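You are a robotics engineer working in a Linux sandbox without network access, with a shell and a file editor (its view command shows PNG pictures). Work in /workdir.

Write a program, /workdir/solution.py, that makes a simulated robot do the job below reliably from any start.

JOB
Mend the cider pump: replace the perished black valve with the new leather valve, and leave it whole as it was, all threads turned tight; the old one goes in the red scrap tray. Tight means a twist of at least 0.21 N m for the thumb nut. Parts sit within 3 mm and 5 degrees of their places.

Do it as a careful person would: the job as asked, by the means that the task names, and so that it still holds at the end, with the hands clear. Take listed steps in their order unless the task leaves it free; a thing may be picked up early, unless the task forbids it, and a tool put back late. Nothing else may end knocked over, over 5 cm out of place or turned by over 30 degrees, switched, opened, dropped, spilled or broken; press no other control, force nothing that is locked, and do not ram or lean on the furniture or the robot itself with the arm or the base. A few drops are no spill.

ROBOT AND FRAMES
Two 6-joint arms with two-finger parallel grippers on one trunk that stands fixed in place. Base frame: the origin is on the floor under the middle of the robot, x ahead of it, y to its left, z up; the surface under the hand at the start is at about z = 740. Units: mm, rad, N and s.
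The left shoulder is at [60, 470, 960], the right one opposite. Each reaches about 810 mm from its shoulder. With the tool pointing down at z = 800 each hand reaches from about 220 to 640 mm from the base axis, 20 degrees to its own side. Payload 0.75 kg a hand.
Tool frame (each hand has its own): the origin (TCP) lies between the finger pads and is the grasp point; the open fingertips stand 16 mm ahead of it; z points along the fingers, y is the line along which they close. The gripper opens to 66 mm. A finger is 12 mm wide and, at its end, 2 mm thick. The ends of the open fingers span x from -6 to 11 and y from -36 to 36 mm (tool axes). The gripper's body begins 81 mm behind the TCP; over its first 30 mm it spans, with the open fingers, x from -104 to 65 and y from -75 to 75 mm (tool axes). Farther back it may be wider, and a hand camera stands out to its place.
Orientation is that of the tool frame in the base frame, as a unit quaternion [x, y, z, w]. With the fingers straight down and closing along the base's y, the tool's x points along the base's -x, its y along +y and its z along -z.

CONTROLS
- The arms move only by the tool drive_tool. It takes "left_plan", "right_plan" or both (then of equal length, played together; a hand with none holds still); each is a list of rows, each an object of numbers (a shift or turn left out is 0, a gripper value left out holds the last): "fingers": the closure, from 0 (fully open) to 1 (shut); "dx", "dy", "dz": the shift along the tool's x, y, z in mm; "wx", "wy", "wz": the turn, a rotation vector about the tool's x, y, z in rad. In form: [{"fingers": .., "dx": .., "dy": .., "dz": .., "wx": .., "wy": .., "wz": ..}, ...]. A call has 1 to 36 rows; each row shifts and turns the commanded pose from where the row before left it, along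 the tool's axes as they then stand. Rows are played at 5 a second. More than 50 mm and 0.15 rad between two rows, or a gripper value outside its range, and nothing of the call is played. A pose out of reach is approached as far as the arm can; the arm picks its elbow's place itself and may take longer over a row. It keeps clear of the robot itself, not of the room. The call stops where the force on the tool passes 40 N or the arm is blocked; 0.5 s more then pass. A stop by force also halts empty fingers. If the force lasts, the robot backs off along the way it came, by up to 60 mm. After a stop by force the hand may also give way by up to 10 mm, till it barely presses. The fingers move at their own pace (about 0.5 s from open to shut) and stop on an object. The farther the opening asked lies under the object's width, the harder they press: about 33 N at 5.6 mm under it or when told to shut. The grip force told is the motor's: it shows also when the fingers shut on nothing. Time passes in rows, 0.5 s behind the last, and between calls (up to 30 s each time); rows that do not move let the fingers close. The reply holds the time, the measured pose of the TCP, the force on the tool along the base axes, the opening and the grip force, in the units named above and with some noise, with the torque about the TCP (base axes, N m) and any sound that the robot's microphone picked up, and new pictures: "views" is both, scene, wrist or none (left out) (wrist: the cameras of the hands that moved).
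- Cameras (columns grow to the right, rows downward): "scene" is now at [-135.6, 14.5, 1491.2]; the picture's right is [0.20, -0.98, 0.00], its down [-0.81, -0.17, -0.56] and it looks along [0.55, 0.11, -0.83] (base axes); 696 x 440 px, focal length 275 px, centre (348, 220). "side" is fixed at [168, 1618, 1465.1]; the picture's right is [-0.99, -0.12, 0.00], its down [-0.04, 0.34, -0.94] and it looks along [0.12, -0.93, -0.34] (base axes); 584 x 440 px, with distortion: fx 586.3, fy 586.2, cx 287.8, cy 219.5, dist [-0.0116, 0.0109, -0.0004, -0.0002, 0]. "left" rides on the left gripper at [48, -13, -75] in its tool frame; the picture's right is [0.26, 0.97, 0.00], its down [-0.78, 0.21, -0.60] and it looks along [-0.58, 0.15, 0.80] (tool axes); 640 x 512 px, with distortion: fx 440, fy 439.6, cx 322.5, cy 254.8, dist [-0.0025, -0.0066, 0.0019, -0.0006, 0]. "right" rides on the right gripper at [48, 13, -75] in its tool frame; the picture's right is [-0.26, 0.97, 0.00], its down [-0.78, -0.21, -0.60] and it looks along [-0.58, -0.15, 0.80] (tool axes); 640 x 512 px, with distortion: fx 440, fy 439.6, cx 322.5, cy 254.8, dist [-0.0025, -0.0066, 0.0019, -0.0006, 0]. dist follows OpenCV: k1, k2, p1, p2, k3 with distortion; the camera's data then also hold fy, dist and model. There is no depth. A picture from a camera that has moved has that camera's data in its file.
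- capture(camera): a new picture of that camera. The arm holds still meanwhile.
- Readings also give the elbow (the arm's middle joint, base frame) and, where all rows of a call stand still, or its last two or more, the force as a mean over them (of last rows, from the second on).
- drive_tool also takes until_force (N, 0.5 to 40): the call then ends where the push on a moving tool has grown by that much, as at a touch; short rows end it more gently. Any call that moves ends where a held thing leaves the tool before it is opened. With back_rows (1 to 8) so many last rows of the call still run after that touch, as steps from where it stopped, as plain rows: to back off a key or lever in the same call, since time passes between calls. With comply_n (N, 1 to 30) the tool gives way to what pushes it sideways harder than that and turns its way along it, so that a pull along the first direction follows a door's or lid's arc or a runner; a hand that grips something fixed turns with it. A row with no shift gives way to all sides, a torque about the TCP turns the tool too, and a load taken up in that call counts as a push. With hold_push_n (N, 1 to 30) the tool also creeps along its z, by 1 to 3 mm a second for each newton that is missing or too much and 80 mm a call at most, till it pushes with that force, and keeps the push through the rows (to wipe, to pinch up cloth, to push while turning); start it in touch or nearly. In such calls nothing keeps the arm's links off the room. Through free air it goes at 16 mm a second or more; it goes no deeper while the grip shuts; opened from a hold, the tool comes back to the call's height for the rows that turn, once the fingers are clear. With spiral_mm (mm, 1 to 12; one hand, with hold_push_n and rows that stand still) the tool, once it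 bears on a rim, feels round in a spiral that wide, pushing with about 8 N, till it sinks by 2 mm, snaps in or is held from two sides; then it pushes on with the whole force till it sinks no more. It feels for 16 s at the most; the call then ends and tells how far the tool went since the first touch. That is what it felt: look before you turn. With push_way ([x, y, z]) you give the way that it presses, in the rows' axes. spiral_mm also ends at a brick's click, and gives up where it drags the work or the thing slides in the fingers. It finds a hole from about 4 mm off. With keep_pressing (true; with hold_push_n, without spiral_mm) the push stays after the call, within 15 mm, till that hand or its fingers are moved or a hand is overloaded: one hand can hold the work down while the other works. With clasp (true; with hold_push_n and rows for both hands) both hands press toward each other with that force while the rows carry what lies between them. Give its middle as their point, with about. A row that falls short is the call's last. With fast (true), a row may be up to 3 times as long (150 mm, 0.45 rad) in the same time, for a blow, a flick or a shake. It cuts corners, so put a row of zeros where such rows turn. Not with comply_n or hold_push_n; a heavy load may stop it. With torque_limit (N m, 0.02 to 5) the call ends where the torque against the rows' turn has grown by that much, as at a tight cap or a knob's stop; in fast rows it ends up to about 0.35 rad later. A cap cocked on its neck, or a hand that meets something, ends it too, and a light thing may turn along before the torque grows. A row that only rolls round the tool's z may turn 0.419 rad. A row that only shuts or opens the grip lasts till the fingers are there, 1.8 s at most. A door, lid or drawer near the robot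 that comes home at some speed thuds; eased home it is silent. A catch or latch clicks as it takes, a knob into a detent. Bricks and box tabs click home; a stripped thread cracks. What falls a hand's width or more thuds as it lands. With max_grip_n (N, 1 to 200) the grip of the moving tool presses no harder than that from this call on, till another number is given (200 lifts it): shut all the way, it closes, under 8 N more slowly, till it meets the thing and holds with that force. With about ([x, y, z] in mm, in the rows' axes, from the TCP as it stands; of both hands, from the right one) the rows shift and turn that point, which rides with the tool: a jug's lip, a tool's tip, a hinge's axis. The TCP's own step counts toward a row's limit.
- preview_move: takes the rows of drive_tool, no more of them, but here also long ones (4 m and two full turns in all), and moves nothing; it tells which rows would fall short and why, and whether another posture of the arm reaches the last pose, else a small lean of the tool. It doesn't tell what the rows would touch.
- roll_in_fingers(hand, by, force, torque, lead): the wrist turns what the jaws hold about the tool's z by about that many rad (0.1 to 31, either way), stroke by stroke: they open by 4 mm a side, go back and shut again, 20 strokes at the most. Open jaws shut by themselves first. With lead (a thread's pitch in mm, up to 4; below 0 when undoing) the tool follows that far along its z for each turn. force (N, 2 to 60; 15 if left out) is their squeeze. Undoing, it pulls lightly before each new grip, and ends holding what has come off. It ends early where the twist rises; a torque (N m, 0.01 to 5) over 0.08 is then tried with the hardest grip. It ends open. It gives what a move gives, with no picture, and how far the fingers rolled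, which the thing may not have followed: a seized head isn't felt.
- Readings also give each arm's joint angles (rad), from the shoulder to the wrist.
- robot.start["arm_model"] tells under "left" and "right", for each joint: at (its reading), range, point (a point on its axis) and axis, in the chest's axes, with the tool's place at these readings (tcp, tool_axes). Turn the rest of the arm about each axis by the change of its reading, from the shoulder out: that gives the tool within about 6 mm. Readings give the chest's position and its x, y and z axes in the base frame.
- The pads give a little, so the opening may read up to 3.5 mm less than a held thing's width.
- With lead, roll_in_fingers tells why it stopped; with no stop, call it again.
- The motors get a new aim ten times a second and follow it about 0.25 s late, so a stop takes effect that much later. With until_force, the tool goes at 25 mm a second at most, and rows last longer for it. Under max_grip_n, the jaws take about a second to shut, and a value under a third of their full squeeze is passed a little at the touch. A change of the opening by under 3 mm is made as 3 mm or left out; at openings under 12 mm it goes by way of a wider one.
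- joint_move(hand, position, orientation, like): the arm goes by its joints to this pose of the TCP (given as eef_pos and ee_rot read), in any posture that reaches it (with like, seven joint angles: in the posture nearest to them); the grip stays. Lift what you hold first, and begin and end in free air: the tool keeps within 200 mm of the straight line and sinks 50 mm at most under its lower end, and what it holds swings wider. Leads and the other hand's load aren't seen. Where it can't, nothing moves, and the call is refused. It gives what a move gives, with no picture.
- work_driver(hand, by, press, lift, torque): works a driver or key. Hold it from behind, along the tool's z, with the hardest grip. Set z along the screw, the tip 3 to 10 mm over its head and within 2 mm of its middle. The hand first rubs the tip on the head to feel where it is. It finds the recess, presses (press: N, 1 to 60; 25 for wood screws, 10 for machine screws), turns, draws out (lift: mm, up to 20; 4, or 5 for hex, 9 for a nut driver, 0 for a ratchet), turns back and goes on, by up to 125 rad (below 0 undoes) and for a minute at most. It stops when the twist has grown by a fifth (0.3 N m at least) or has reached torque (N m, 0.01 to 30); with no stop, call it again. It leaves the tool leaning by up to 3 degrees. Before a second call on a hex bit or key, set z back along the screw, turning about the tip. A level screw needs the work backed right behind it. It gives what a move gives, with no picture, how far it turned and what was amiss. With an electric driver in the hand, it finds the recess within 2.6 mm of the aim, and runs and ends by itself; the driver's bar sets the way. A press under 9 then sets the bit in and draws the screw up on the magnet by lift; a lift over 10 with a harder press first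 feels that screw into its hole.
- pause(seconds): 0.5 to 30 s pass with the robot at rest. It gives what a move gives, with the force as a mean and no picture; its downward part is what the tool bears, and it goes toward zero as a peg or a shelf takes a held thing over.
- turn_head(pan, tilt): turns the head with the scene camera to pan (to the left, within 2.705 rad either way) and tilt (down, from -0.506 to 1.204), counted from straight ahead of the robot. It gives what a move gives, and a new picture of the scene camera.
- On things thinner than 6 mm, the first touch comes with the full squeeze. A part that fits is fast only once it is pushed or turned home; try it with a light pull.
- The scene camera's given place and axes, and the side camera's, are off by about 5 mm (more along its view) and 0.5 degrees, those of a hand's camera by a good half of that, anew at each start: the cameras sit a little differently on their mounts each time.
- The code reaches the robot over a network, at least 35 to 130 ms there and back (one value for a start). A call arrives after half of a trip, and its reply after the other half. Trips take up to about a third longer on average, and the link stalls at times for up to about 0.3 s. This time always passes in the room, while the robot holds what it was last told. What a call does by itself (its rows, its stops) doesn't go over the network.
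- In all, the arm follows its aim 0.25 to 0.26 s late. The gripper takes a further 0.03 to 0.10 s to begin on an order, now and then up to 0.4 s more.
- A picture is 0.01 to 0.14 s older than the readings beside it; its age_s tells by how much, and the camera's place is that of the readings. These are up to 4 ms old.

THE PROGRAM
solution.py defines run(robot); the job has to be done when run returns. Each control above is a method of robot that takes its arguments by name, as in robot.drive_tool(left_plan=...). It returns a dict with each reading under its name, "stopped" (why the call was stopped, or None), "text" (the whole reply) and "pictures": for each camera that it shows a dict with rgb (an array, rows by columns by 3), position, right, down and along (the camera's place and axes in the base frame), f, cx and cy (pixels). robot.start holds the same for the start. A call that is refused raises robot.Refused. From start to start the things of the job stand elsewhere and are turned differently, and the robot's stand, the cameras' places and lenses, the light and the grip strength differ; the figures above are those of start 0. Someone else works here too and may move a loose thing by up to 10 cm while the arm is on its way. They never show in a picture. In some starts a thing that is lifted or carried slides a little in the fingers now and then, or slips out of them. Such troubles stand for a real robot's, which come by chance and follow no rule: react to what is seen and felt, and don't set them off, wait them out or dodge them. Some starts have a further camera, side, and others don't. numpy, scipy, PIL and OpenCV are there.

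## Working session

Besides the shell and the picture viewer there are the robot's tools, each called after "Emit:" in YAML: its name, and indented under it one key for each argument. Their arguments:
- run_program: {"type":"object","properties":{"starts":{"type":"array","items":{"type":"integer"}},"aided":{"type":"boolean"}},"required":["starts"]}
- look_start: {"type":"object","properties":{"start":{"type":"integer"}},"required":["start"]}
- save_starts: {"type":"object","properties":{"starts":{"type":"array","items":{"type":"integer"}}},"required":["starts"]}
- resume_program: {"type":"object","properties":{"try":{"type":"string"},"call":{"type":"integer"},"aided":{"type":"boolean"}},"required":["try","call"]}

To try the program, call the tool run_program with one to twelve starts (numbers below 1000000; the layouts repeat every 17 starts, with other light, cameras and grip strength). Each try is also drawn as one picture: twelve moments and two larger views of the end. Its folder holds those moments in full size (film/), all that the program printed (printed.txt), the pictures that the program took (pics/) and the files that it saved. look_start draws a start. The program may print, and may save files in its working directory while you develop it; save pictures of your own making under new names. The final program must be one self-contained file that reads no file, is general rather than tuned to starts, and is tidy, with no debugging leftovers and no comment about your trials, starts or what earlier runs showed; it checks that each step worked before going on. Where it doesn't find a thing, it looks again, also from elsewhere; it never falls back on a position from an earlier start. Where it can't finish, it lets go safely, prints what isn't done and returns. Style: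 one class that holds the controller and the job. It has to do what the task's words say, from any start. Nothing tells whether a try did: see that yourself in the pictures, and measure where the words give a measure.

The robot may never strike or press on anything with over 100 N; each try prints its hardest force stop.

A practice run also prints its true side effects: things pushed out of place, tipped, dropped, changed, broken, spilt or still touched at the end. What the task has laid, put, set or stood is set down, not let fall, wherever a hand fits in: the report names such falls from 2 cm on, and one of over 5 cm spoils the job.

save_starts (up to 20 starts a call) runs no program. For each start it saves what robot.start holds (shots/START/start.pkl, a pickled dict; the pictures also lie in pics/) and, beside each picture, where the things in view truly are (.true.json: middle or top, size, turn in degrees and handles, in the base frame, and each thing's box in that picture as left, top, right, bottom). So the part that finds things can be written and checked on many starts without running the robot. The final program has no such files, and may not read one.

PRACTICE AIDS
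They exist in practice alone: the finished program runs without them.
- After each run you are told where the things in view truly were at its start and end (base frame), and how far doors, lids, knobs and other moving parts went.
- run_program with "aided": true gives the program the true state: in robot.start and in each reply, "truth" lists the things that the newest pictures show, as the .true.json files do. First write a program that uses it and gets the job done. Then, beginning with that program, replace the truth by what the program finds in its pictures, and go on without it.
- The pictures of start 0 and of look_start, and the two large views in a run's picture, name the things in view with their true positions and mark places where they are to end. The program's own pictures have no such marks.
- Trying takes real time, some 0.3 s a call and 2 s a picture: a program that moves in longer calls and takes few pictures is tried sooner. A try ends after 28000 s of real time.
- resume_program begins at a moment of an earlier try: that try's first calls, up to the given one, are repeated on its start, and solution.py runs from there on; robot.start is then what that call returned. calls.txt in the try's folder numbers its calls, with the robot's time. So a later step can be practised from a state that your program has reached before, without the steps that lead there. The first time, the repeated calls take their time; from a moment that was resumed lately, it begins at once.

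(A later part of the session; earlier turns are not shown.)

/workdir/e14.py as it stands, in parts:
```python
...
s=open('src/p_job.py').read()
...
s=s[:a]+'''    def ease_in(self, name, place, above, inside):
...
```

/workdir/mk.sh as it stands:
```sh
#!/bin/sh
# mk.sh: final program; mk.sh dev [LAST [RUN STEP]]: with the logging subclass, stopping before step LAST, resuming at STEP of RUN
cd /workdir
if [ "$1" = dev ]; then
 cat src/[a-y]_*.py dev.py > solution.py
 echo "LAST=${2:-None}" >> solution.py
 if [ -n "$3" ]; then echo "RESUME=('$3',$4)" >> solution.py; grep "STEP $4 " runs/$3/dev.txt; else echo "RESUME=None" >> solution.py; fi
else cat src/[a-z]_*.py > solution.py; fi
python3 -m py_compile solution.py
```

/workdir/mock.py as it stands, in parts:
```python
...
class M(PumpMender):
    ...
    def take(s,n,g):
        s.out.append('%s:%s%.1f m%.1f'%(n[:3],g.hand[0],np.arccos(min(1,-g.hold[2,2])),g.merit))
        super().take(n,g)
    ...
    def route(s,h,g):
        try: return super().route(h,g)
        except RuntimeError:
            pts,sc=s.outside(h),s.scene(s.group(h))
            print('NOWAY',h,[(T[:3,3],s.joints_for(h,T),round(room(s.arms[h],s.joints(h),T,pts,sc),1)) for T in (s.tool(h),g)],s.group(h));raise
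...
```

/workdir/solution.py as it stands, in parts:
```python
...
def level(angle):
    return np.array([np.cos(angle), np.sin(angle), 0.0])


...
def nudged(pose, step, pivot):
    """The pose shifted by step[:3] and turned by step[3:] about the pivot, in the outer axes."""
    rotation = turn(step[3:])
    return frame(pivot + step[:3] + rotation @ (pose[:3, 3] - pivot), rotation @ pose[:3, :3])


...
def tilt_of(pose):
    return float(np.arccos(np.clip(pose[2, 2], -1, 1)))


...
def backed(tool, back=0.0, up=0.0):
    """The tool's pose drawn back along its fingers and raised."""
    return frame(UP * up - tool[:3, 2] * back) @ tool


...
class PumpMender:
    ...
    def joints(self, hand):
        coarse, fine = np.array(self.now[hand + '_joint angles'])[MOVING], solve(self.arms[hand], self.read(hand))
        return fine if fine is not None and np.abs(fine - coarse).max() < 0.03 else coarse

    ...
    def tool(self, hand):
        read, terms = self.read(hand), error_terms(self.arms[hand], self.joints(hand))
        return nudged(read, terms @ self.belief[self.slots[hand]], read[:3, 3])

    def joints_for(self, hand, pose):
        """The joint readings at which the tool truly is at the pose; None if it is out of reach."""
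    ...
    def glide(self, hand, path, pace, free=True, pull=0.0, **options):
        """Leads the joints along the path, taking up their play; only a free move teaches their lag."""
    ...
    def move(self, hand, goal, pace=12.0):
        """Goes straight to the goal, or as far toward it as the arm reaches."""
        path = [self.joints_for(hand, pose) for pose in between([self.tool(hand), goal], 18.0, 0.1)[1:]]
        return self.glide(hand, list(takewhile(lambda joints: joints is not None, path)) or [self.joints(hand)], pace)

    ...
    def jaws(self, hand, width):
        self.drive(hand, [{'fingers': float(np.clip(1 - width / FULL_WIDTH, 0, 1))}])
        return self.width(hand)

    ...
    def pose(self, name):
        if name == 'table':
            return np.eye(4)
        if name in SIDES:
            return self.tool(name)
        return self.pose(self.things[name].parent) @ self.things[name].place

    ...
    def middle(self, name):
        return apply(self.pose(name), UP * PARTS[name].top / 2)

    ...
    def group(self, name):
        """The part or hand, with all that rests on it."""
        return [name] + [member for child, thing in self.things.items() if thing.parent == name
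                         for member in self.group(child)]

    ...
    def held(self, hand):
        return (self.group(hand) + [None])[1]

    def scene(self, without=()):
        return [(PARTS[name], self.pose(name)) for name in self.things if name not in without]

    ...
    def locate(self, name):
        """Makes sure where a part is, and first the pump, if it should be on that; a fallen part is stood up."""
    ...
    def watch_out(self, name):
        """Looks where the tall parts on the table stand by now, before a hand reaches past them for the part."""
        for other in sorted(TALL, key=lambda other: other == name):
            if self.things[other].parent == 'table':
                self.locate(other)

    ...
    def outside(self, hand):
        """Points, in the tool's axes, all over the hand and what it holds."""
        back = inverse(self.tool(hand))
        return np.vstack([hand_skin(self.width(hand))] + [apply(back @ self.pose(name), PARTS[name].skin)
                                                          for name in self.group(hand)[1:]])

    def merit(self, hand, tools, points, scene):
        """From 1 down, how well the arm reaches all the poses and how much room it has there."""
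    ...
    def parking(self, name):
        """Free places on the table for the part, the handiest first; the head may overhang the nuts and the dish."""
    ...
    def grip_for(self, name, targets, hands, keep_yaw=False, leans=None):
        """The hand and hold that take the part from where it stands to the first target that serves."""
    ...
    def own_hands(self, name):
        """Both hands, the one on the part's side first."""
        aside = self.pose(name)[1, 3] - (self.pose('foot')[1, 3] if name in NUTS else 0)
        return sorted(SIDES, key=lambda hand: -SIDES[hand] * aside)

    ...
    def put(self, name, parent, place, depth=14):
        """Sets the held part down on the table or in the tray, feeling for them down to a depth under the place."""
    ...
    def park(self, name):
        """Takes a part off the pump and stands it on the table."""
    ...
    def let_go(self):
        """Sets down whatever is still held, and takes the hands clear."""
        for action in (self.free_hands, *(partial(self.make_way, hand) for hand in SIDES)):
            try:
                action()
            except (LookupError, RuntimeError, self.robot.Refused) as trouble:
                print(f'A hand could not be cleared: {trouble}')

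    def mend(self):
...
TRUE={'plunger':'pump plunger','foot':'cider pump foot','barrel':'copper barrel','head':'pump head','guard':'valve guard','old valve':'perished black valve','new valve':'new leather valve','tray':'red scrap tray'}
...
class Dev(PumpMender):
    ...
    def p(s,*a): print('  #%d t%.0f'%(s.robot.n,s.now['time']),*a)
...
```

```bash
cd /workdir && cat src/o_plan.py src/c_parts.py; cat dev.py drop.py
```

```text
    # ------------------------------------------------------------ finding room

    def outside(self, hand):
        """Points, in the tool's axes, all over the hand and what it holds."""
        back = inverse(self.tool(hand))
        return np.vstack([hand_skin(self.width(hand))] + [apply(back @ self.pose(name), PARTS[name].skin)
                                                          for name in self.group(hand)[1:]])

    def merit(self, hand, tools, points, scene):
        """From 1 down, how well the arm reaches all the poses and how much room it has there."""
        arm, worst, postures = self.arms[hand], 1.0, []
        for tool in tools:
            postures.append(self.joints_for(hand, tool))
            worst = min(worst, ease(arm, postures[-1]) / (0.3 if tool is tools[0] else 0.12))
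            if worst < 0.2:
                return worst
        for tool, joints in zip(tools, postures):
            worst = min(worst, room(arm, joints, tool, points, scene))
            if worst < 0.2:
                break
        return worst

    def merits(self, hand, name, tools, share=1.0):
        """The merit and the joints of each pose for gripping the part or letting go; the wrist stays off the back.

        The hand must be able to draw back by that share of the part's standoff."""
        thing = PARTS[name]
        points, scene = hand_skin(thing.opening, tips=False), self.scene(self.group(name))
        weight = thing.weight + PARTS['head'].weight * (name == 'plunger')
        merits = [-1.0 if tool[0, 2] < -0.15 and tool[0, 3] - 230 * tool[0, 2] > 490 else
                  self.merit(hand, [tool, backed(tool, up=thing.lift), backed(tool, share * thing.standoff)],
                             points, scene) for tool in tools]
        postures = [self.joints_for(hand, tool) if merit > 0 else np.zeros(6) for tool, merit in zip(tools, merits)]
        if weight:
            merits = np.minimum(merits, [reserve(self.arms[hand], joints, weight) for joints in postures])
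        return np.array(merits), np.array(postures)

    def stays_upright(self, name):
        return name in TALL and not self.fallen(name)

    def strain(self, name, first, last):
        """What it costs in merit to carry the part from one posture to another."""
        change = np.abs(last - first).max(-1)
        return 0.03 * change + (change > 1.9) * self.stays_upright(name)

    def best_turn(self, name, parent, place, turns):
        """The turn of its place at which the held part is best set down, and the merit of that.

        A part that is not yet upright must lie so that the hand can take it again, leaning the other way."""
        hand, places = self.holder(name), [nudged(place, np.r_[0, 0, 0, UP * angle], place[:3, 3]) for angle in turns]
        tools = [self.goal(name, parent, option) for option in places]
        merits, postures = self.merits(hand, name, tools, 0.75)
        if tilt_of(place) > 1.25:
            again = [aimed(heading(tool[:3, 1]) - np.pi / 2, 0.55 * np.sign(tool[2, 0])) for tool in tools]
            merits = np.minimum(merits, self.merits(hand, name, [frame(tools[0][:3, 3], axes) for axes in again])[0])
        merits = merits - self.strain(name, self.joints(hand), postures)
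        return places[safest(merits)], merits.max()

    def passable(self, hand, path, ends, points, scene):
        """Whether the path keeps room enough, but for what it lacks close to its ends (pairs of place and room)."""
        arm, lean, steady = self.arms[hand], self.tool(hand)[2, :3], self.stays_upright(self.held(hand))
        if path is None or np.abs(np.diff(path, axis=0)).max(initial=0) > 0.4:
            return False
        for joints in path[2::4] + path[::4] + path[1::2]:
            tool = self.tool_at(hand, joints)
            needed = min([1.8] + [slack - 0.3 + np.linalg.norm(tool[:3, 3] - place) / 45 for place, slack in ends])
            tilted = steady and np.linalg.norm(tool[2, :3] - lean) > 0.15
            if ease(arm, joints) < 0.02 or tilted or room(arm, joints, tool, points, scene) < needed:
                return False
        return True

    def route(self, hand, goal):
        """A clear way to the goal as joint paths: drawing back, crossing over, and coming in."""
        start, points = self.tool(hand), self.outside(hand)
        scene = self.scene(self.group(hand)) + self.partner(hand, 40)
        ends = [(tool[:3, 3], room(self.arms[hand], self.joints(hand), tool, points, scene)) for tool in (start, goal)]
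        for detours in (SHORT_DETOURS, WIDE_DETOURS):
            ways = [[(start, [], 0)], [(goal, [], 0)]]
            for (found, end), (back, up, inward, aside, lean) in product(zip(ways, (start, goal)), detours[1:]):
                way = heading(self.arms[hand].shoulder - end[:3, 3])
                via, sideways = backed(end, back, up), level(way + np.pi / 2)
                via = nudged(via, np.r_[level(way) * inward + sideways * aside, sideways * lean], via[:3, 3])
                leg = self.straight(hand, start, via) if end is start else self.straight(hand, via, goal)
                if self.passable(hand, leg, ends, points, scene):
                    found.append((via, leg, back + up + inward + abs(aside) + 200 * lean))
            pairs = sorted(product(*ways), key=lambda pair: pair[0][2] + pair[1][2])
            for ((first, leaving, _), (last, coming, _)), crossing in product(pairs, (self.straight, self.swing)):
                across = crossing(hand, first, last)
                if self.passable(hand, across, ends, points, scene):
                    return leaving, across, coming
        raise RuntimeError(f'I find no clear way for the {hand} hand')

    def travel(self, hand, goal):
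        self.make_way(hand)
        self.follow(hand, goal)

    def make_way(self, hand):
        """Rests the other hand; but first this one, if it bars the way."""
        try:
            self.rest(PARTNER[hand])
        except RuntimeError:
            self.rest(hand)
            self.rest(PARTNER[hand])

    def follow(self, hand, goal):
        paces = (14, 22, 14) if self.held(hand) in TALL else (22, 38, 22)
        for path, pace in zip(self.route(hand, goal), paces):
            if path and self.glide(hand, path, pace):
                raise LookupError('foot')

    def rest(self, hand):
        """Takes the hand out of the way, high up on its own side."""
        if not self.motors[hand].resting:
            self.follow(hand, frame((300, 380 * SIDES[hand], 1060), DOWN))
            self.motors[hand].resting = True

    def parking(self, name):
        """Free places on the table for the part, the handiest first; the head may overhang the nuts and the dish."""
        here, scene, places = self.pose(name)[:2, 3], self.scene(self.group(name)), []
        if self.fallen(name):
            here = np.array([310, 340 * np.sign(here[1])])
        sizes = [PARTS['head' if name == 'plunger' and other not in (*NUTS, 'dish') else name].radius
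                 for other in self.things if other not in self.group(name)]
        for x, y in PARKING:
            spot = np.array([[x, y, TABLE + 3], [x, y, TABLE + 20]])
            free = min(distance(thing.solids, pose, spot).min() - size for (thing, pose), size in zip(scene, sizes))
            cost = np.linalg.norm(spot[0, :2] - here) + 3 * max(0, 70 - free) + 2 * max(0, 180 - abs(y))
            if name in TALL:
                cost += sum(8 * max(0, 230 - np.linalg.norm(spot[0, :2] - self.pose(site)[:2, 3] + (60, 0)))
                            for site in ('foot', 'dish', 'tray')) + 5 * max(0, 240 - abs(y))
            elif name in NUTS:
                cost -= 1.5 * x
            if free > 25:
                places.append((cost, x, y))
        return [standing(x, y, TABLE) for _, x, y in sorted(places)]

    def grip_for(self, name, targets, hands, keep_yaw=False, leans=None):
        """The hand and hold that take the part from where it stands to the first target that serves."""
        source, best, tables = self.pose(name), Record(merit=0.45, hand=None), {}
        for target, lean, hand in product(targets, leans or PARTS[name].leans, hands):
            holds = [grasp(name, way, lean) for way in TURNS]
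            if (hand, lean) not in tables:
                tables[hand, lean] = self.merits(hand, name, [source @ hold for hold in holds])
            here, first = tables[hand, lean]
            if here.max() <= best.merit:
                continue
            there, last = self.merits(hand, name, [target @ hold for hold in holds])
            merits = np.minimum(here[:, None], there) - self.strain(name, first[:, None], last)
            merits = merits.diagonal() if keep_yaw else merits.max(1)
            if merits.max() > best.merit:
                best = Record(merit=merits.max() + 0.05, hand=hand, hold=holds[safest(merits)], target=target)
            if best.merit > 0.85:
                break
        return best if best.hand else None

    def grip_for_fallen(self, name):
        """The hand and hold across a fallen part's axis that leave the wrist most room to turn it up."""
        source, tilt = self.pose(name), tilt_of(self.pose(name))
        ways = TURNS if tilt > 3 else [heading(-source[2, :3])]
        for enough, (lean, side), hand in product((0.7, 0.35), FALLEN_LEANS, self.own_hands(name)):
            tools = [source @ grasp(name, way + np.pi * (side < 0), side * (tilt + lean), PARTS[name].waist)
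                     for way in ways]
            low = apply(tools[0], FINGER_SKIN)[:, 2].min() - apply(source, PARTS[name].skin)[:, 2].min()
            tools = [backed(tool, max(6 - PARTS[name].pad[2], (3.5 - low) / np.cos(lean))) for tool in tools]
            merits = self.merits(hand, name, tools)[0]
            if merits.max() > enough:
                return Record(hand=hand, hold=inverse(source) @ tools[safest(merits)], merit=merits.max())
        raise RuntimeError(f'I cannot get at the fallen {name}')

    def own_hands(self, name):
        """Both hands, the one on the part's side first."""
        aside = self.pose(name)[1, 3] - (self.pose('foot')[1, 3] if name in NUTS else 0)
        return sorted(SIDES, key=lambda hand: -SIDES[hand] * aside)

    def turning(self, name, hands, arcs):
        """The best strokes for a nut, by rolling an upright wrist or in true arcs about the rod; None if none."""
        seat, scene = self.pose('foot') @ SEATS[name], self.scene([name])
        points, best = hand_skin(PARTS[name].opening, tips=False), None
        longest = 1.1 if arcs else 1.3
        for lean, hand in product(STROKE_LEANS if arcs else STROKE_LEANS[:3], hands):
            bonus = -8 * lean - 0.15 * hands.index(hand)
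            radial = heading(-apply(inverse(seat), self.arms[hand].shoulder))
            for slant in (0.0,) if arcs or not lean else (0.0, -0.35, 0.35, -0.7, 0.7):
                if best and best.score > longest + bonus - 0.01:
                    break
                base = grasp(name, radial + slant, lean)
                first, count = longest_run([
                    ease(self.arms[hand], self.joints_for(hand, backed(tool, PARTS[name].standoff, 7))) > 0.05
                    and self.merit(hand, [tool, backed(tool, up=7)], points, scene) > 0.8
                    for tool in (seat @ turned(base, way, arcs) for way in TURNS)])
                span = min(0.1 * (count - 1), longest)
                if span > 0.55 and (not best or span + bonus > best.score):
                    best = Record(score=span + bonus, hand=hand, span=span, lean=lean, arcs=arcs,
                                  hold=turned(base, TURNS[first] + 0.05 * (count - 1), arcs))
        return best

    def strokes_for(self, name, rolls=True):
        hands = self.own_hands(name)
        strokes = rolls and self.turning(name, hands, False) or self.turning(name, hands, True)
        if strokes is None:
            raise RuntimeError(f'neither hand can turn the {name}')
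        return strokes

# ---------------------------------------------------------------- the parts, each about its own bottom middle
# In the foot's axes x runs along the line of the two tie rods and the spout points along -y.

OTHER, WOOD, STEEL, GREEN, COPPER, BRASS, LEATHER, RED, RUBBER = range(9)
BOARD_TOP, ROD_X, ROD_TOP, THREAD_TOP, THREAD_PITCH = 26.2, 58.0, 163.0, 162.35, 1.25

FOOT = [block(WOOD, 219, 149.3, 0.4, BOARD_TOP), block(GREEN, 138, 28, 26, 38, rims=''),
        round_solid(GREEN, 39.9, 26, 38, rims='l'), round_solid(GREEN, 39.9, 38, 42.8, top=35.5, rims=''),
        round_solid(GREEN, 35.9, 42.8, 51.6, bore=28.9, rims='lhH'), pipe(BRASS, 6.8, (0, 30, 35), (0, 72, 35))]
HEAD = [round_solid(GREEN, 28.9, 0, 9.8), round_solid(GREEN, 16.9, 9.8, 23, rims='h'),
        pipe(BRASS, 5.5, (0, -15, 16.6), (0, -45.5, 18.2)), pipe(BRASS, 5.5, (0, -45.5, 18.2), (0, -57.2, 9.6)),
        pipe(BRASS, 5.5, (0, -57.2, 9.6), (0, -60.4, -1.5))]
GUARD = [round_solid(STEEL, 21.9, 0, 4.2, bore=17.4, rims='lhLH'), round_solid(STEEL, 22, 20, 27)]
TRAY = [block(RED, 126.6, 126.6, 0, 4, rims='')]
for sign in (-1, 1):
    FOOT += [pipe(GREEN, 6.2, (-69, sign * 14, 31.9), (69, sign * 14, 31.9)),
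             pipe(GREEN, 6.2, (sign * 69, -14, 31.9), (sign * 69, 14, 31.9)),
             round_solid(STEEL, 6.85, 38, 43.8, sign * ROD_X),
             round_solid(STEEL, 3.85, 43.8, ROD_TOP, sign * ROD_X, rims='')]
    GUARD += [block(STEEL, 4, 10, 4, 20, x=sign * 19.5, rims='s'), block(STEEL, 10, 4, 4, 20, y=sign * 19.5, rims='s')]
    HEAD += [round_solid(GREEN, 11.8, 0, 9.8, sign * ROD_X), block(GREEN, 24, 17.7, 0, 9.6, sign * 38.3)]
    TRAY += [block(RED, 0.6, 110, 0, 25, x=sign * 64.3, rims='lh'),
             block(RED, 110, 0.6, 0, 25, y=sign * 64.3, rims='lh')]
BARREL = [round_solid(COPPER, 27.8, 0, 100, bore=24.3, rims='lhH')]
PLUNGER = [round_solid(OTHER, 19.8, 0, 13, top=23.3, rims='l'), round_solid(OTHER, 23.3, 13, 20.5, rims='h'),
           round_solid(STEEL, 5.8, 20.5, 113, rims=''), round_solid(WOOD, 11.9, 113, 125, rims='l'),
           round_solid(WOOD, 11.9, 125, 131, top=18, rims=''), round_solid(WOOD, 18, 131, 145, rims=''),
           round_solid(WOOD, 18, 145, 149, top=15.5, rims=''), round_solid(WOOD, 15.5, 149, 151.5, top=5, rims='')]
NUT = [round_solid(BRASS, 9, 0, 6.4, bore=4, rims='lL'), round_solid(BRASS, 14, 6.4, 17.7, bore=4, rims='lhH')]
NEW_VALVE = [round_solid(LEATHER, 27, 0, 3.6), round_solid(BRASS, 12.6, 3.6, 17.7)]
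OLD_VALVE = [round_solid(RUBBER, 27, 0, 3.6), round_solid(RUBBER, 12.6, 3.6, 17.7, rims='h')]
DISH = [round_solid(OTHER, 76, 0, 12, bore=48)]
ROBOT = [block(OTHER, 600, 1400, 700, 832, x=-110)] + [round_solid(OTHER, 70, 832, 1050, 60, y) for y in (-470, 470)]


def part(solids, quality=0.5, colour=0.4, yaws=(0.0,), leeway=0.2, weight=0.0, rests=(), **grip):
    """A part counts as seen from that quality and colour of fit on, is sought at those yaws, and set within a leeway.

    It is gripped with the pad point (tool axes) on its axis at height, from jaws opened to opening, which then
< truncated lines 244-249 >
...p)


NUT_GRIP = dict(pad=(0, 0, 8), height=12, opening=38, widths=(22, 30), leans=(0, 0.2, 0.4, 0.55), lift=20,
                standoff=32, rests=(0.91, np.pi / 2, np.pi), waist=12)
VALVE_GRIP = dict(pad=(2, 0, 12), height=13, opening=40, widths=(18, 27), leans=(0.6, 0.75, 0.9, 0.3, 0), lift=32,
                  standoff=50, gates=[(15, 7, 1, 'foot')], rests=(np.pi,), waist=2)
NUTS, VALVES, TALL = ('first nut', 'second nut'), ('old valve', 'new valve'), ('barrel', 'plunger')
ALL_ROUND, QUARTERS = np.arange(24) * np.pi / 12, np.array([0, 1, -1, 2]) * np.pi / 2
PARTS = {
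    'foot': part(FOOT, colour=0.3, yaws=np.arange(-12, 0) * np.pi / 12),
    'tray': part(TRAY, quality=0.55, yaws=np.arange(6) * np.pi / 12),
    'head': part(HEAD, colour=0.0, yaws=ALL_ROUND, weight=2.8), 'dish': part(DISH),
    'plunger': part(PLUNGER, colour=0.0, yaws=ALL_ROUND, leeway=0.013, weight=3.0, pad=(0, 0, 5), height=138,
                    opening=56, widths=(30, 40), leans=(1.0, 0.75, 1.25), lift=100, standoff=45,
                    gates=[(68, 7, -2, 'foot')], rests=(0.72,), waist=138),
    'barrel': part(BARREL, quality=0.62, colour=0.55, weight=5.2, pad=(2, 0, 5), height=85, opening=66,
                   widths=(50, 58), leans=(0.9, 0.65, 1.15), lift=42, standoff=55,
                   gates=[(32, 23, 14, 'guard'), (11, 3.5, -2, 'foot')], rests=(np.pi / 2,), waist=50),
    'guard': part(GUARD, quality=0.6, yaws=np.arange(4) * np.pi / 8, leeway=0.04, pad=(2, 0, 6), height=23.5,
                  opening=58, widths=(39, 48), leans=(0.6, 0.75, 0.9), lift=30, standoff=50,
                  gates=[(18, 8, -0.5, 'foot')], rests=(np.pi / 2, np.pi), waist=18),
    'old valve': part(OLD_VALVE, quality=0.55, **VALVE_GRIP),
    'new valve': part(NEW_VALVE, quality=0.6, colour=0.25, **VALVE_GRIP),
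    **{name: part(NUT, quality=0.55, colour=0.15, **NUT_GRIP) for name in NUTS}}

# Where each part belongs, in the foot's axes.
SEATS = {'old valve': frame((0, 0, 42)), 'new valve': frame((0, 0, 42)), 'guard': frame((0, 0, 46)),
         'barrel': frame((0, 0, 46)), 'plunger': frame((0, 0, 73)), 'head': frame((0, 0, 146)),
         NUTS[0]: frame((-ROD_X, 0, 156)), NUTS[1]: frame((ROD_X, 0, 156))}
HEAD_ON_PISTON = frame((0, 0, 26))
TRAY_FLOOR = frame((0, 0, 4))
# The poses in which a part looks the same as it stands.
ALIKE = {'guard': [standing(0, 0, 0, angle) for angle in QUARTERS],
         'barrel': [np.eye(4), frame(UP * 100, turn((np.pi, 0, 0)))]}


def grasp(name, way, lean, height=None):
    """The tool's pose, in the part's axes, that grips it from that heading and with that lean."""
    axes = aimed(way, lean)
    return frame(UP * (height or PARTS[name].height) - axes @ PARTS[name].pad, axes)


def lying(name, tilt, way=0.0):
    """The pose of a part that lies over the origin, its top tilted toward the heading way."""
    axes = turn(UP * way) @ turn((0, tilt, 0))
    return frame((*(axes[:2, 2] * -PARTS[name].top / 2), -np.min(PARTS[name].skin @ axes[2])), axes)


def resting_poses(name, tilt, count):
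    """The poses in which a part may rest at a tilt, at so many headings; a tilted head rests on its spout."""
    yaws = (0.77, 1.57, 2.37) if tilt and name == 'plunger' else PARTS[name].yaws
    return [lying(name, tilt, way) @ standing(0, 0, 0, yaw)
            for way in np.arange(count if 0 < tilt < 3 else 1) * 2 * np.pi / count for yaw in yaws]

import pickle,time,traceback
np.set_printoptions(suppress=True,linewidth=200,precision=1)
MAXREC=30
TRUE={'plunger':'pump plunger','foot':'cider pump foot','barrel':'copper barrel','head':'pump head','guard':'valve guard','old valve':'perished black valve','new valve':'new leather valve','tray':'red scrap tray'}
class Counted:
    def __init__(s,r,n=0): s.r=r;s.n=n;s.start=r.start;s.Refused=r.Refused;s.truth=None
    def __getattr__(s,k):
        def call(**a):
            out=getattr(s.r,k)(**a);s.n+=1
            if k=='capture': s.truth=out.get('truth')
            for l in out['text'].split('\n'):
                if 'sound' in l.lower() or 'hear' in l.lower(): print('  #%d SOUND'%s.n,l[:150])
            if out.get('stopped'): print('  #%d STOP'%s.n,out['stopped'][:130])
            return out
        return call
class Dev(PumpMender):
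    STATE=('motors','belief','doubt','mounts','things','arms','handled')
    def __init__(s,robot):
        s.log=[];s.calls=[];s.marks={};s.first=0
        s.nrec=0;s.handled=set()
        if RESUME and robot.start['time']>5:
            L=pickle.load(open('/workdir/runs/%s/log.pkl'%RESUME[0],'rb'));n,st=L['marks'][RESUME[1]]
            s.robot=Counted(robot,n);s.now=st.pop('now');s.__dict__.update(pickle.loads(st['p']));s.first=RESUME[1];s.slots=st['slots'];s.marks={k:v for k,v in L['marks'].items() if k<RESUME[1]}
            assert abs(robot.start['time']-s.now['time'])<3,'not the resumed moment'
            if s.things.pop('knob',0):
                for n in ('plunger','head'): s.things[n]=Record(parent='foot',place=SEATS[n].copy())
            for m in s.motors.values():
                if not hasattr(m,'pivot'): m.pivot=np.array([280.,0,1090]);m.lag=LAG_MEAN;m.doubt=np.diag(LAG_SPREAD**2)
        else: super().__init__(Counted(robot))
    def p(s,*a): print('  #%d t%.0f'%(s.robot.n,s.now['time']),*a)
    def drive(s,h,rows,**o):
        r=super().drive(h,rows,**o);m=s.motors[h]
        if r=='the arm did not follow': s.p('NOFOLLOW',s.now['text'][:900])
        s.calls.append(dict(n=s.robot.n,h=h,aim=m.aim.copy(),q=s.joints(h),lag=m.lag.copy(),pivot=m.pivot,F=np.array(s.now[h+'_contact_force']),M=np.array(s.now[h+'_wrist_torque']),w=s.width(h),stop=r,tool=s.tool(h),rows=len(rows),fing='fingers' in rows[0] or 'dx' not in rows[0],held=s.group(h)[1:2]))
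        return r
    def view(s,h):
        v=super().view(h);v.i=len(s.log)
        s.log.append(dict(h=h,tag='#%d'%s.robot.n,jpg=cv2.imencode('.jpg',v.rgb,[1,95])[1],pose=v.pose,focal=v.focal,centre=v.centre,mount=s.mounts[h],width=s.width(h),tool=s.tool(h),truth=s.robot.truth,world={n:s.pose(n) for n in s.things},hiding=v.hiding,parents={n:t.parent for n,t in s.things.items()},fits=[]))
        return v
    def match(s,view,name,guesses,spread,reach):
        global fit
        old=fit;got=[]
        def spy(*a): got.append(old(*a));return got[-1]
        fit=spy
        try: r=super().match(view,name,guesses,spread,reach)
        finally: fit=old
        if got:
            b=r or max(got,key=lambda f:f.quality+f.colour/2)
            s.log[view.i]['fits'].append((name,s.shape(name)[1],b.pose,view.pose,r is not None,b.quality,b.colour,b.count))
            s.p('v%d %s %s q%.2f c%.2f n%d'%(view.i,name,'ok' if r else 'BAD',b.quality,b.colour,b.count),'d',b.pose[:3,3]-guesses[0][:3,3] if len(guesses)==1 else b.pose[:3,3],'tilt %.1f'%np.degrees(np.arccos(min(1,b.pose[2,2]))),s.err(name,b.pose) if name!='foot' else '')
        return r
    def discover(s,v,n,area=BENCH):
        r=super().discover(v,n,area);s.p('discover',n,int(np.ptp(area[0])),r,'tilt %.2f'%tilt_of(s.pose(n)));return r
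    def release(s,n,p,pl): s.p('release',n,'tilt %.2f'%tilt_of(pl));super().release(n,p,pl)
    def err(s,name,pose):
        T=[o for o in s.robot.truth or [] if 'centre' in o and o['name']==TRUE.get(name,'thumb nut')]
        if not T: return ''
        o=min(T,key=lambda o:np.linalg.norm(pose[:2,3]-o['centre'][:2]));c=apply(pose,(0,-17.5*(name=='head'),o['size'][2]/2-(name=='head')))
        F=[o for o in s.robot.truth if 'centre' in o and o['name']==TRUE['foot']]
        off=np.r_[s.pose('foot')[:2,3]-F[0]['centre'][:2],0] if F else 0
        return 'err %s true %s yaw %.0f tilt %.0f'%(c-o['centre']-off,o['centre'],o['yaw'],o['tilt'])
    def slide(s,name,goal,end,stride=5.,stray=np.inf):
        h,point=s.holder(name),s.point(name);n=s.robot.n;r=super().slide(name,goal,end,stride,stray);s.p('slide to %.0f x%d: %.1f aside'%(end,s.robot.n-n,r),np.degrees(gap(s.tool(h),goal,point)[3:]),gap(s.tool(h),goal,point)[:2],'F',s.now[h+'_contact_force']);return r
    def settle(s,h,goal,within,point=(0,0,0),tries=8):
        n=s.robot.n;super().settle(h,goal,within,point,tries);g=gap(s.tool(h),goal,point);s.p('settle x%d'%(s.robot.n-n),g[:3],np.degrees(g[3:]))
    def clamp(s,h,n):
        try: super().clamp(h,n)
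        finally: s.p('clamp',h,n,s.width(h),s.now[h+'_gripper_force'])
    def comes_away(s,h):
        z=s.tool(h)[2,3];r=super().comes_away(h);s.p('pull',r,'%.1f'%(s.tool(h)[2,3]-z),s.width(h));return r
    def wring(s,n,k): c=s.robot.n;r=super().wring(n,k);s.p('wring %.2f x%d'%(r,s.robot.n-c),s.width(k.hand));return r
    def recover(s,n):
        s.p('RECOVER',n,[l.strip()[-30:] for l in traceback.format_exception(s.why)[-3:-1] for l in l.split('\n')[:1]] if s.why else '');s.nrec+=1
        if s.nrec>MAXREC: raise RuntimeError('dev limit')
        super().recover(n)
    why=None
    def rise(s,h,n): r=super().rise(h,n);s.p('rise %.1f'%r);return r
    def pass_gate(s,n,p,g): s.p('gate',n,g);super().pass_gate(n,p,g)
    def turning(s,n,hands,arcs):
        b=super().turning(n,hands,arcs)
        if b: s.p('turning',arcs,b.hand,'span %.1f lean %.2f'%(b.span,b.lean))
        return b
    def take(s,n,g): s.p('take',n,g.hand,'lean %.2f merit %.2f to'%(np.arccos(min(1,-g.hold[2,2])),g.merit),g.target[:3,3] if hasattr(g,'target') else 'FALLEN %.2f way %.2f'%(tilt_of(s.pose(n)),heading(s.pose(n)[:3,2])));super().take(n,g)
    def follow(s,h,g):
        t=s.now['time'];super().follow(h,g);s.p('went',h,g[:3,3],'off',s.tool(h)[:3,3]-g[:3,3],'%.0fs'%(s.now['time']-t))
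    def steps(s): return super().steps()[s.first:LAST]
    def persist(s,step,*a):
        k=s.first;s.first+=1;s.p('=== STEP',k,a[0])
        s.marks[k]=(s.robot.n,dict(p=pickle.dumps({n:getattr(s,n) for n in s.STATE}),slots=s.slots,now={n:v for n,v in s.now.items() if n!='pictures'}))
        def spy(*a):
            try: return step(*a)
            except LookupError as e: s.why=e;raise
        super().persist(spy,*a)
def run(robot):
    import sys,os,io,contextlib
    d=Dev(robot);buf=io.StringIO()
    try:
        with contextlib.redirect_stdout(buf):
            try: d.mend()
            except Exception: print(traceback.format_exc())
    finally:
        t=buf.getvalue();open('dev.txt','w').write(t);pickle.dump(dict(log=d.log,marks=d.marks,calls=d.calls,arms=d.arms),open('log.pkl','wb'))
        print('t%.0f'%d.now['time'],' | '.join([l.strip()[:110] for l in t.split('\n') if any(k in l for k in ('RECOVER','NOFOLLOW','Stopped','SOUND','Error','could not'))][:8]),'| steps done:',t.count('Done:'))

# ---- practice only: drops made on purpose, to test the recovery
class Drop(Dev):
    dropped=()
    def let_fall(s,h,n,low,high):
        r=s.rng;T=s.tool(h)
        for _ in range(30):
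            G=nudged(T,np.r_[0,0,r.uniform(25,55),level(r.uniform(0,6.3))*r.uniform(low,high)],T[:3,3])
            if s.merit(h,[G],s.outside(h),s.scene(s.group(h)))>.6 and np.abs(s.joints_for(h,G)-s.joints(h)).max()<1.5:
                s.move(h,backed(T,up=25));s.move(h,G);break
        s.p('DROP',n,s.middle(n),'tilt %.2f'%tilt_of(s.pose(n)))
    def follow(s,h,g):
        n=s.held(h)
        if n and n not in s.dropped and n!='plunger':
            s.dropped+=(n,)
            if n=='barrel' or s.rng.random()<.55 and n!='new valve' and n!='old valve':
                super().follow(h,g);s.let_fall(h,n,.55,.9)
            elif 'valve' in n and s.rng.random()<.5: s.let_fall(h,n,.6,1.2)
            else:
                path=sum(s.route(h,g),[]);s.glide(h,path[:max(1,int(len(path)*s.rng.uniform(.25,1)))],30);s.p('DROP on way',n,s.middle(n))
            s.jaws(h,66);s.move(h,backed(s.tool(h),15));s.jaws(h,0)
        super().follow(h,g)
    def true_plunger(s,tag):
        for cam in ('scene','left','right'):
            s.robot.capture(camera=cam);T={o['name']:o for o in s.robot.truth if 'centre' in o}
            if 'plunger grip' in T and 'pump plunger' in T: break
        else: s.p('TRUE',tag,'unseen',list(T));return None
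        a,b=np.array(T['pump plunger']['centre']),np.array(T['plunger grip']['centre']);z=unit(b-a)
        P=frame(b-132.5*z,aligning(UP,z));H=T.get('pump head')
        s.p('TRUE',tag,'knob',b,'tilt',T['pump plunger']['tilt'],'way %.2f'%heading(z),H and ('head',apply(inverse(P),H['centre']),H['centre'][2],H['tilt']))
        return P
    def topple(s,_):
        n='plunger';s.watch_out(n);g=s.grip_for(n,[s.pose(n)],s.own_hands(n));s.take(n,g);h=g.hand
        s.move(h,backed(s.tool(h),up=25));s.let_fall(h,n,.35,.6)
        s.jaws(h,66);s.stand(n,'table',standing(*s.middle(n)[:2],740));s.move(h,backed(s.tool(h),30,40))
        P=s.true_plunger('fell')
        if P is None or tilt_of(P)<.3: return True
        s.note(n,'table',P);m=s.middle(n);h='left' if m[1]>0 else 'right'
        for d in (450,330,240):
            if s.gaze(h,m,d): s.view(h)
        PARTS[n].waist=138;s.things.pop('head')
        PARTS['knob']=part(PLUNGER[3:])
        global FALLEN_LEANS
        FALLEN_LEANS=[(0,1),(-.3,1),(0,-1),(.3,1),(.3,-1)]
        g=s.grip_for_fallen(n);h=g.hand;s.jaws(h,66);s.travel(h,backed(P@g.hold,45));v=s.view(h)
        f=fit(v,PLUNGER[2:],P,firmness(10,6,.02,.05)+spin_lock(P),(),45);s.p('knob fit q%.2f'%f.quality,apply(f.pose,UP*138)-apply(P,UP*138))
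        if f.quality>.4: P=f.pose;s.note(n,'table',P)
        s.move(h,backed(P@g.hold,2));s.centre(h,n,g.hold);s.p('width',s.jaws(h,0))
        s.move(h,backed(s.tool(h),up=165),pace=8);s.view(h);s.true_plunger('hang');s.p('tool',s.tool(h)[:3,3],s.width(h))
        s.drive(h,[{'fingers':1.0},{},{}],max_grip_n=18);s.true_plunger('hang18');s.p('grip',s.now[h+'_gripper_force'],s.width(h))
        s.drive(h,[{'fingers':1.0},{},{}],max_grip_n=11);Q=s.true_plunger('hang11');s.p('grip',s.now[h+'_gripper_force'],s.width(h))
        s.drive(h,[{'fingers':1.0},{}],max_grip_n=200)
        s.note(n,h,frame(apply(s.tool(h),PARTS[n].pad)-UP*138));s.things['head']=Record(parent=n,place=HEAD_ON_PISTON)
        try: s.set_aside(n)
        except LookupError: pass
        s.true_plunger('set');s.view(h)
        return True
    def steps(s): return super().steps()+[('topple',s.topple,'plunger')]
    def persist(s,step,*a):
        s.nrec=0
        try: super().persist(step,*a)
        except RuntimeError as e:
            s.p('Stopped step:',e)
            s.let_go()
def run(robot):
    import sys,os,io,contextlib
    d=Drop(robot);buf=io.StringIO();d.rng=np.random.default_rng(int(abs(robot.start['left_eef_pos'][0])*1000))
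    try:
        with contextlib.redirect_stdout(buf):
            try: d.mend()
            except Exception: print(traceback.format_exc())
    finally:
        t=buf.getvalue();open('dev.txt','w').write(t);pickle.dump(dict(log=d.log,marks=d.marks,calls=d.calls,arms=d.arms),open('log.pkl','wb'))
        print('t%.0f'%d.now['time'],' | '.join([l.strip()[:110] for l in t.split('\n') if any(k in l for k in ('Stopped','Error','could not'))][:5]))
```

```bash
cd /workdir && cp -r src src_c15 && cat > drop2.py <<'EOF'

# ---- practice only: drops made on purpose, to test the recovery
class Drop(Dev):
    def let_fall(s,h,n,low,high):
        r=s.rng;T=s.tool(h)
        for _ in range(40):
            G=nudged(T,np.r_[0,0,r.uniform(5,35),level(r.uniform(0,6.3))*r.uniform(low,high)],T[:3,3])
            if s.merit(h,[G],s.outside(h),s.scene(s.group(h)))>.6 and np.abs(s.joints_for(h,G)-s.joints(h)).max()<1.7:
                s.move(h,G);break
    def open_now(s,h,n):
        s.p('DROP',n,s.middle(n),'tilt %.2f'%tilt_of(s.pose(n)))
        s.jaws(h,66);s.move(h,backed(s.tool(h),35));s.jaws(h,0)
    armed=None
    def follow(s,h,g):
        n=s.held(h)
        if n and s.armed and s.armed[0]==n:
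            how=s.armed[1];s.armed=None
            if how:
                super().follow(h,g);s.let_fall(h,n,*how)
            else:
                path=sum(s.route(h,g),[]);s.glide(h,path[:max(1,int(len(path)*s.rng.uniform(.6,1)))],22)
            s.open_now(h,n)
        super().follow(h,g)
    def tell(s,n):
        s.robot.capture(camera='scene');T=[o for o in s.robot.truth or [] if o['name']==TRUE[n] and 'centre' in o]
        s.p('TELL',n,'believed',s.middle(n),'tilt %.2f'%tilt_of(s.pose(n)),T and (T[0]['centre'],T[0]['tilt']))
    def first_drop(s,n):
        if not hasattr(s,'d0'): s.d0=1;s.armed=(n,None)
        s.park(n);s.locate(n);s.tell(n);return True
    def again(s,n,how,key):
        if not hasattr(s,key):
            s.watch_out(n);g=s.grip_for(n,s.parking(n)[:20],s.own_hands(n))
            if g is None: raise RuntimeError('no grip for the test')
            s.take(n,g);setattr(s,key,1);s.armed=(n,how);s.put(n,'table',g.target)
        s.locate(n);s.tell(n);return True
    def steps(s):
        S=super().steps()
        return S[:3]+[('drop1',s.first_drop,'plunger'),('drop2',s.again,'plunger',(.3,.55),'d1'),('drop3',s.again,'new valve',(1.1,1.7),'d2')]
    def persist(s,step,*a):
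        s.nrec=18
        try: super().persist(step,*a)
        except RuntimeError as e:
            s.p('Stopped step:',e)
            s.let_go()
def run(robot):
    import sys,os,io,contextlib
    d=Drop(robot);buf=io.StringIO();d.rng=np.random.default_rng(int(abs(robot.start['left_eef_pos'][0])*1000))
    try:
        with contextlib.redirect_stdout(buf):
            try: d.mend()
            except Exception: print(traceback.format_exc())
    finally:
        t=buf.getvalue();open('dev.txt','w').write(t);pickle.dump(dict(log=d.log,marks=d.marks,calls=d.calls,arms=d.arms),open('log.pkl','wb'))
        print('t%.0f'%d.now['time'],' | '.join([l.strip()[:130] for l in t.split('\n') if any(k in l for k in ('Stopped','Error','could not','TELL'))][:6]))
EOF
sh mk.sh dev && cat drop2.py >> solution.py && python3 -m py_compile solution.py && tail -n 5 solution.py | cut -c1-150; cat mock.py | head -80
```

```text
            try: d.mend()
            except Exception: print(traceback.format_exc())
    finally:
        t=buf.getvalue();open('dev.txt','w').write(t);pickle.dump(dict(log=d.log,marks=d.marks,calls=d.calls,arms=d.arms),open('log.pkl','wb'))
        print('t%.0f'%d.now['time'],' | '.join([l.strip()[:130] for l in t.split('\n') if any(k in l for k in ('Stopped','Error','could not','TELL'))]
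import pickle,json,glob,sys,time
exec(''.join(open(f).read() for f in sorted(glob.glob('/workdir/src/[a-y]_*.py'))))
np.set_printoptions(suppress=True,linewidth=200,precision=2)
def truth(i):
    S=pickle.load(open(f'/workdir/shots/{i%17}/start.pkl','rb'));T={}
    for f in glob.glob(f'/workdir/shots/{i%17}/pics/*.true.json'):
        for o in json.load(open(f))['things']:
            if 'centre' in o: T[o['name']]=o
    def P(n,z,d): o=T.get(n,d);return standing(o['centre'][0],o['centre'][1],z,np.radians(o['yaw']))
    W={'foot':P('cider pump foot',740,0),'new valve':P('new leather valve',744,dict(centre=(450,380),yaw=0)),'tray':P('red scrap tray',740,dict(centre=(520,-300),yaw=0))}
    if i>=17:
        r=np.random.default_rng(i)
        while 1:
            f=(r.uniform(310,465),r.uniform(-100,120));v=(r.uniform(400,505),r.uniform(200,490));t=(r.uniform(430,590),r.uniform(-380,-100))
            if np.hypot(*np.subtract(f,v))>215 and np.hypot(*np.subtract(f,t))>215: break
        W={'foot':standing(*f,740,r.uniform(-2.3,-.75)),'new valve':standing(*v,744),'tray':standing(*t,740,r.uniform(-.3,.3))}
    return S,W
class Fake:
    class Refused(Exception): pass
    def __init__(s,S): s.start=S;s.now=dict(S);s.now['stopped']=None;s.t=0;s.cmd={};s.q={};s.grip=24
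    def drive_tool(s,**k):
        h='left' if 'left_plan' in k else 'right';rows=k[h+'_plan'];assert 1<=len(rows)<=36;s.t+=.65+.2*len(rows);arm=s.m.arms[h]
        if h not in s.cmd: s.cmd[h]=s.m.read(h);s.q[h]=s.m.joints(h)
        for r in rows:
            d=[r.get(a,0) for a in ('dx','dy','dz','wx','wy','wz')];s.cmd[h]=s.cmd[h]@frame(d[:3],turn(d[3:]))
            a=solve(arm,s.cmd[h]);assert a is not None and a[2]>.2,'short %s'%a
            sag,play=lag_terms(arm,s.q[h],s.m.motors[h].pivot,s.m.load(h));a=a-sag@LAG_MEAN;play=play@LAG_MEAN;s.q[h]=np.clip(s.q[h],a-play,a+play)
            if 'fingers' in r: s.now[h+'_width']=max(66*(1-r['fingers']),s.grip if r['fingers']==1 else 0);s.t+=.3
        T=forward(arm,s.q[h])[0];s.now[h+'_eef_pos']=T[:3,3];s.now[h+'_ee_rot']=Rotation.from_matrix(T[:3,:3]).as_quat();s.now[h+'_joint angles']=np.insert(s.q[h],2,0)
        return dict(s.now)
class M(PumpMender):
    def __init__(s,i):
        S,s.W=truth(i);r=Fake(S);r.m=s;super().__init__(r);s.out=[];s.views=0
    def camera_mount(s,h): return inverse(s.read(h))@camera_pose(s.now['pictures'][h])
    def view(s,h): s.views+=1;return Record(pose=s.tool(h)@s.mounts[h],focal=np.array([440,440.]),centre=np.array([320,256.]))
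    def discover(s,v,n,*a):
        s.W.setdefault(n,s.pose(n));p=project(v,s.W[n][:3,3])
        if not(40<p[0]<600 and 30<p[1]<400): return False
        s.note(n,'table',s.W[n]);return True
    def sight(s,h,n): s.views+=1
    def match(s,v,n,g,p,r): return Record(pose=g[0],weight=p)
    def vantages(s,h,n):
        r=super().vantages(h,n);s.out.append('eye'+'+'.join('%.1f/%.1f'%(wrap(heading(t[:3,1])-1.57),np.arccos(min(1,-t[2,2]))) for t in r));return r
    def clamp(s,h,n): s.robot.grip=np.mean(PARTS[n].widths);super().clamp(h,n)
    def slide(s,n,g,end,stride=5,stray=np.inf):
        r=super().slide(n,g,max(0,end),stride,stray)
        if abs(r-max(0,end))>2: s.out.append('slide!%.0f/%.0f'%(r,end))
        return r
    def comes_away(s,h): return s.holder(NUTS[0]) is None and s.holder(NUTS[1]) is None
    def twist(s,n,k,a,**o): s.robot.grip=26;super().twist(n,k,a,**o);return bool(o) and s.things[n].place[2,3]<=156
    def wring(s,n,k): super().wring(n,k);return .45
    def strokes_for(s,n,rolls=True):
        b=super().strokes_for(n,rolls)
        if len(s.out)<2 or not rolls: s.out.append('%s%s %.1f/%.2f'%('arc' if b.arcs else 'rol',b.hand[0],b.span,b.lean))
        return b
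    def take(s,n,g):
        s.out.append('%s:%s%.1f m%.1f'%(n[:3],g.hand[0],np.arccos(min(1,-g.hold[2,2])),g.merit))
        super().take(n,g)
    def release(s,n,p,pl):
        if p=='table': s.out.append('>(%d,%d)'%tuple(pl[:2,3]))
        super().release(n,p,pl)
    def close_in(s,n):
        t=s.robot.t;r=super().close_in(n)
        if abs(project(s.view(r),s.pose(n)[:3,3])-(320,256)).max()>170: s.out.append('NOGAZE '+n)
        return r
    def recover(s,n): s.out.append('RECOVER %s'%n);super().recover(n)
    def route(s,h,g):
        try: return super().route(h,g)
        except RuntimeError:
            pts,sc=s.outside(h),s.scene(s.group(h))
            print('NOWAY',h,[(T[:3,3],s.joints_for(h,T),round(room(s.arms[h],s.joints(h),T,pts,sc),1)) for T in (s.tool(h),g)],s.group(h));raise
    def travel(s,h,g):
        if V: print('travel',h,g[:3,3],'way %.2f lean %.2f'%(heading(g[:3,1])-1.57,np.arccos(-g[2,2])),s.joints_for(h,g),flush=True)
        super().travel(h,g)
V=0
if __name__=='__main__':
    import traceback
    V='v' in sys.argv
    for i in [int(a) for a in sys.argv[1:] if a!='v']:
        m=M(i);t=time.time()
```

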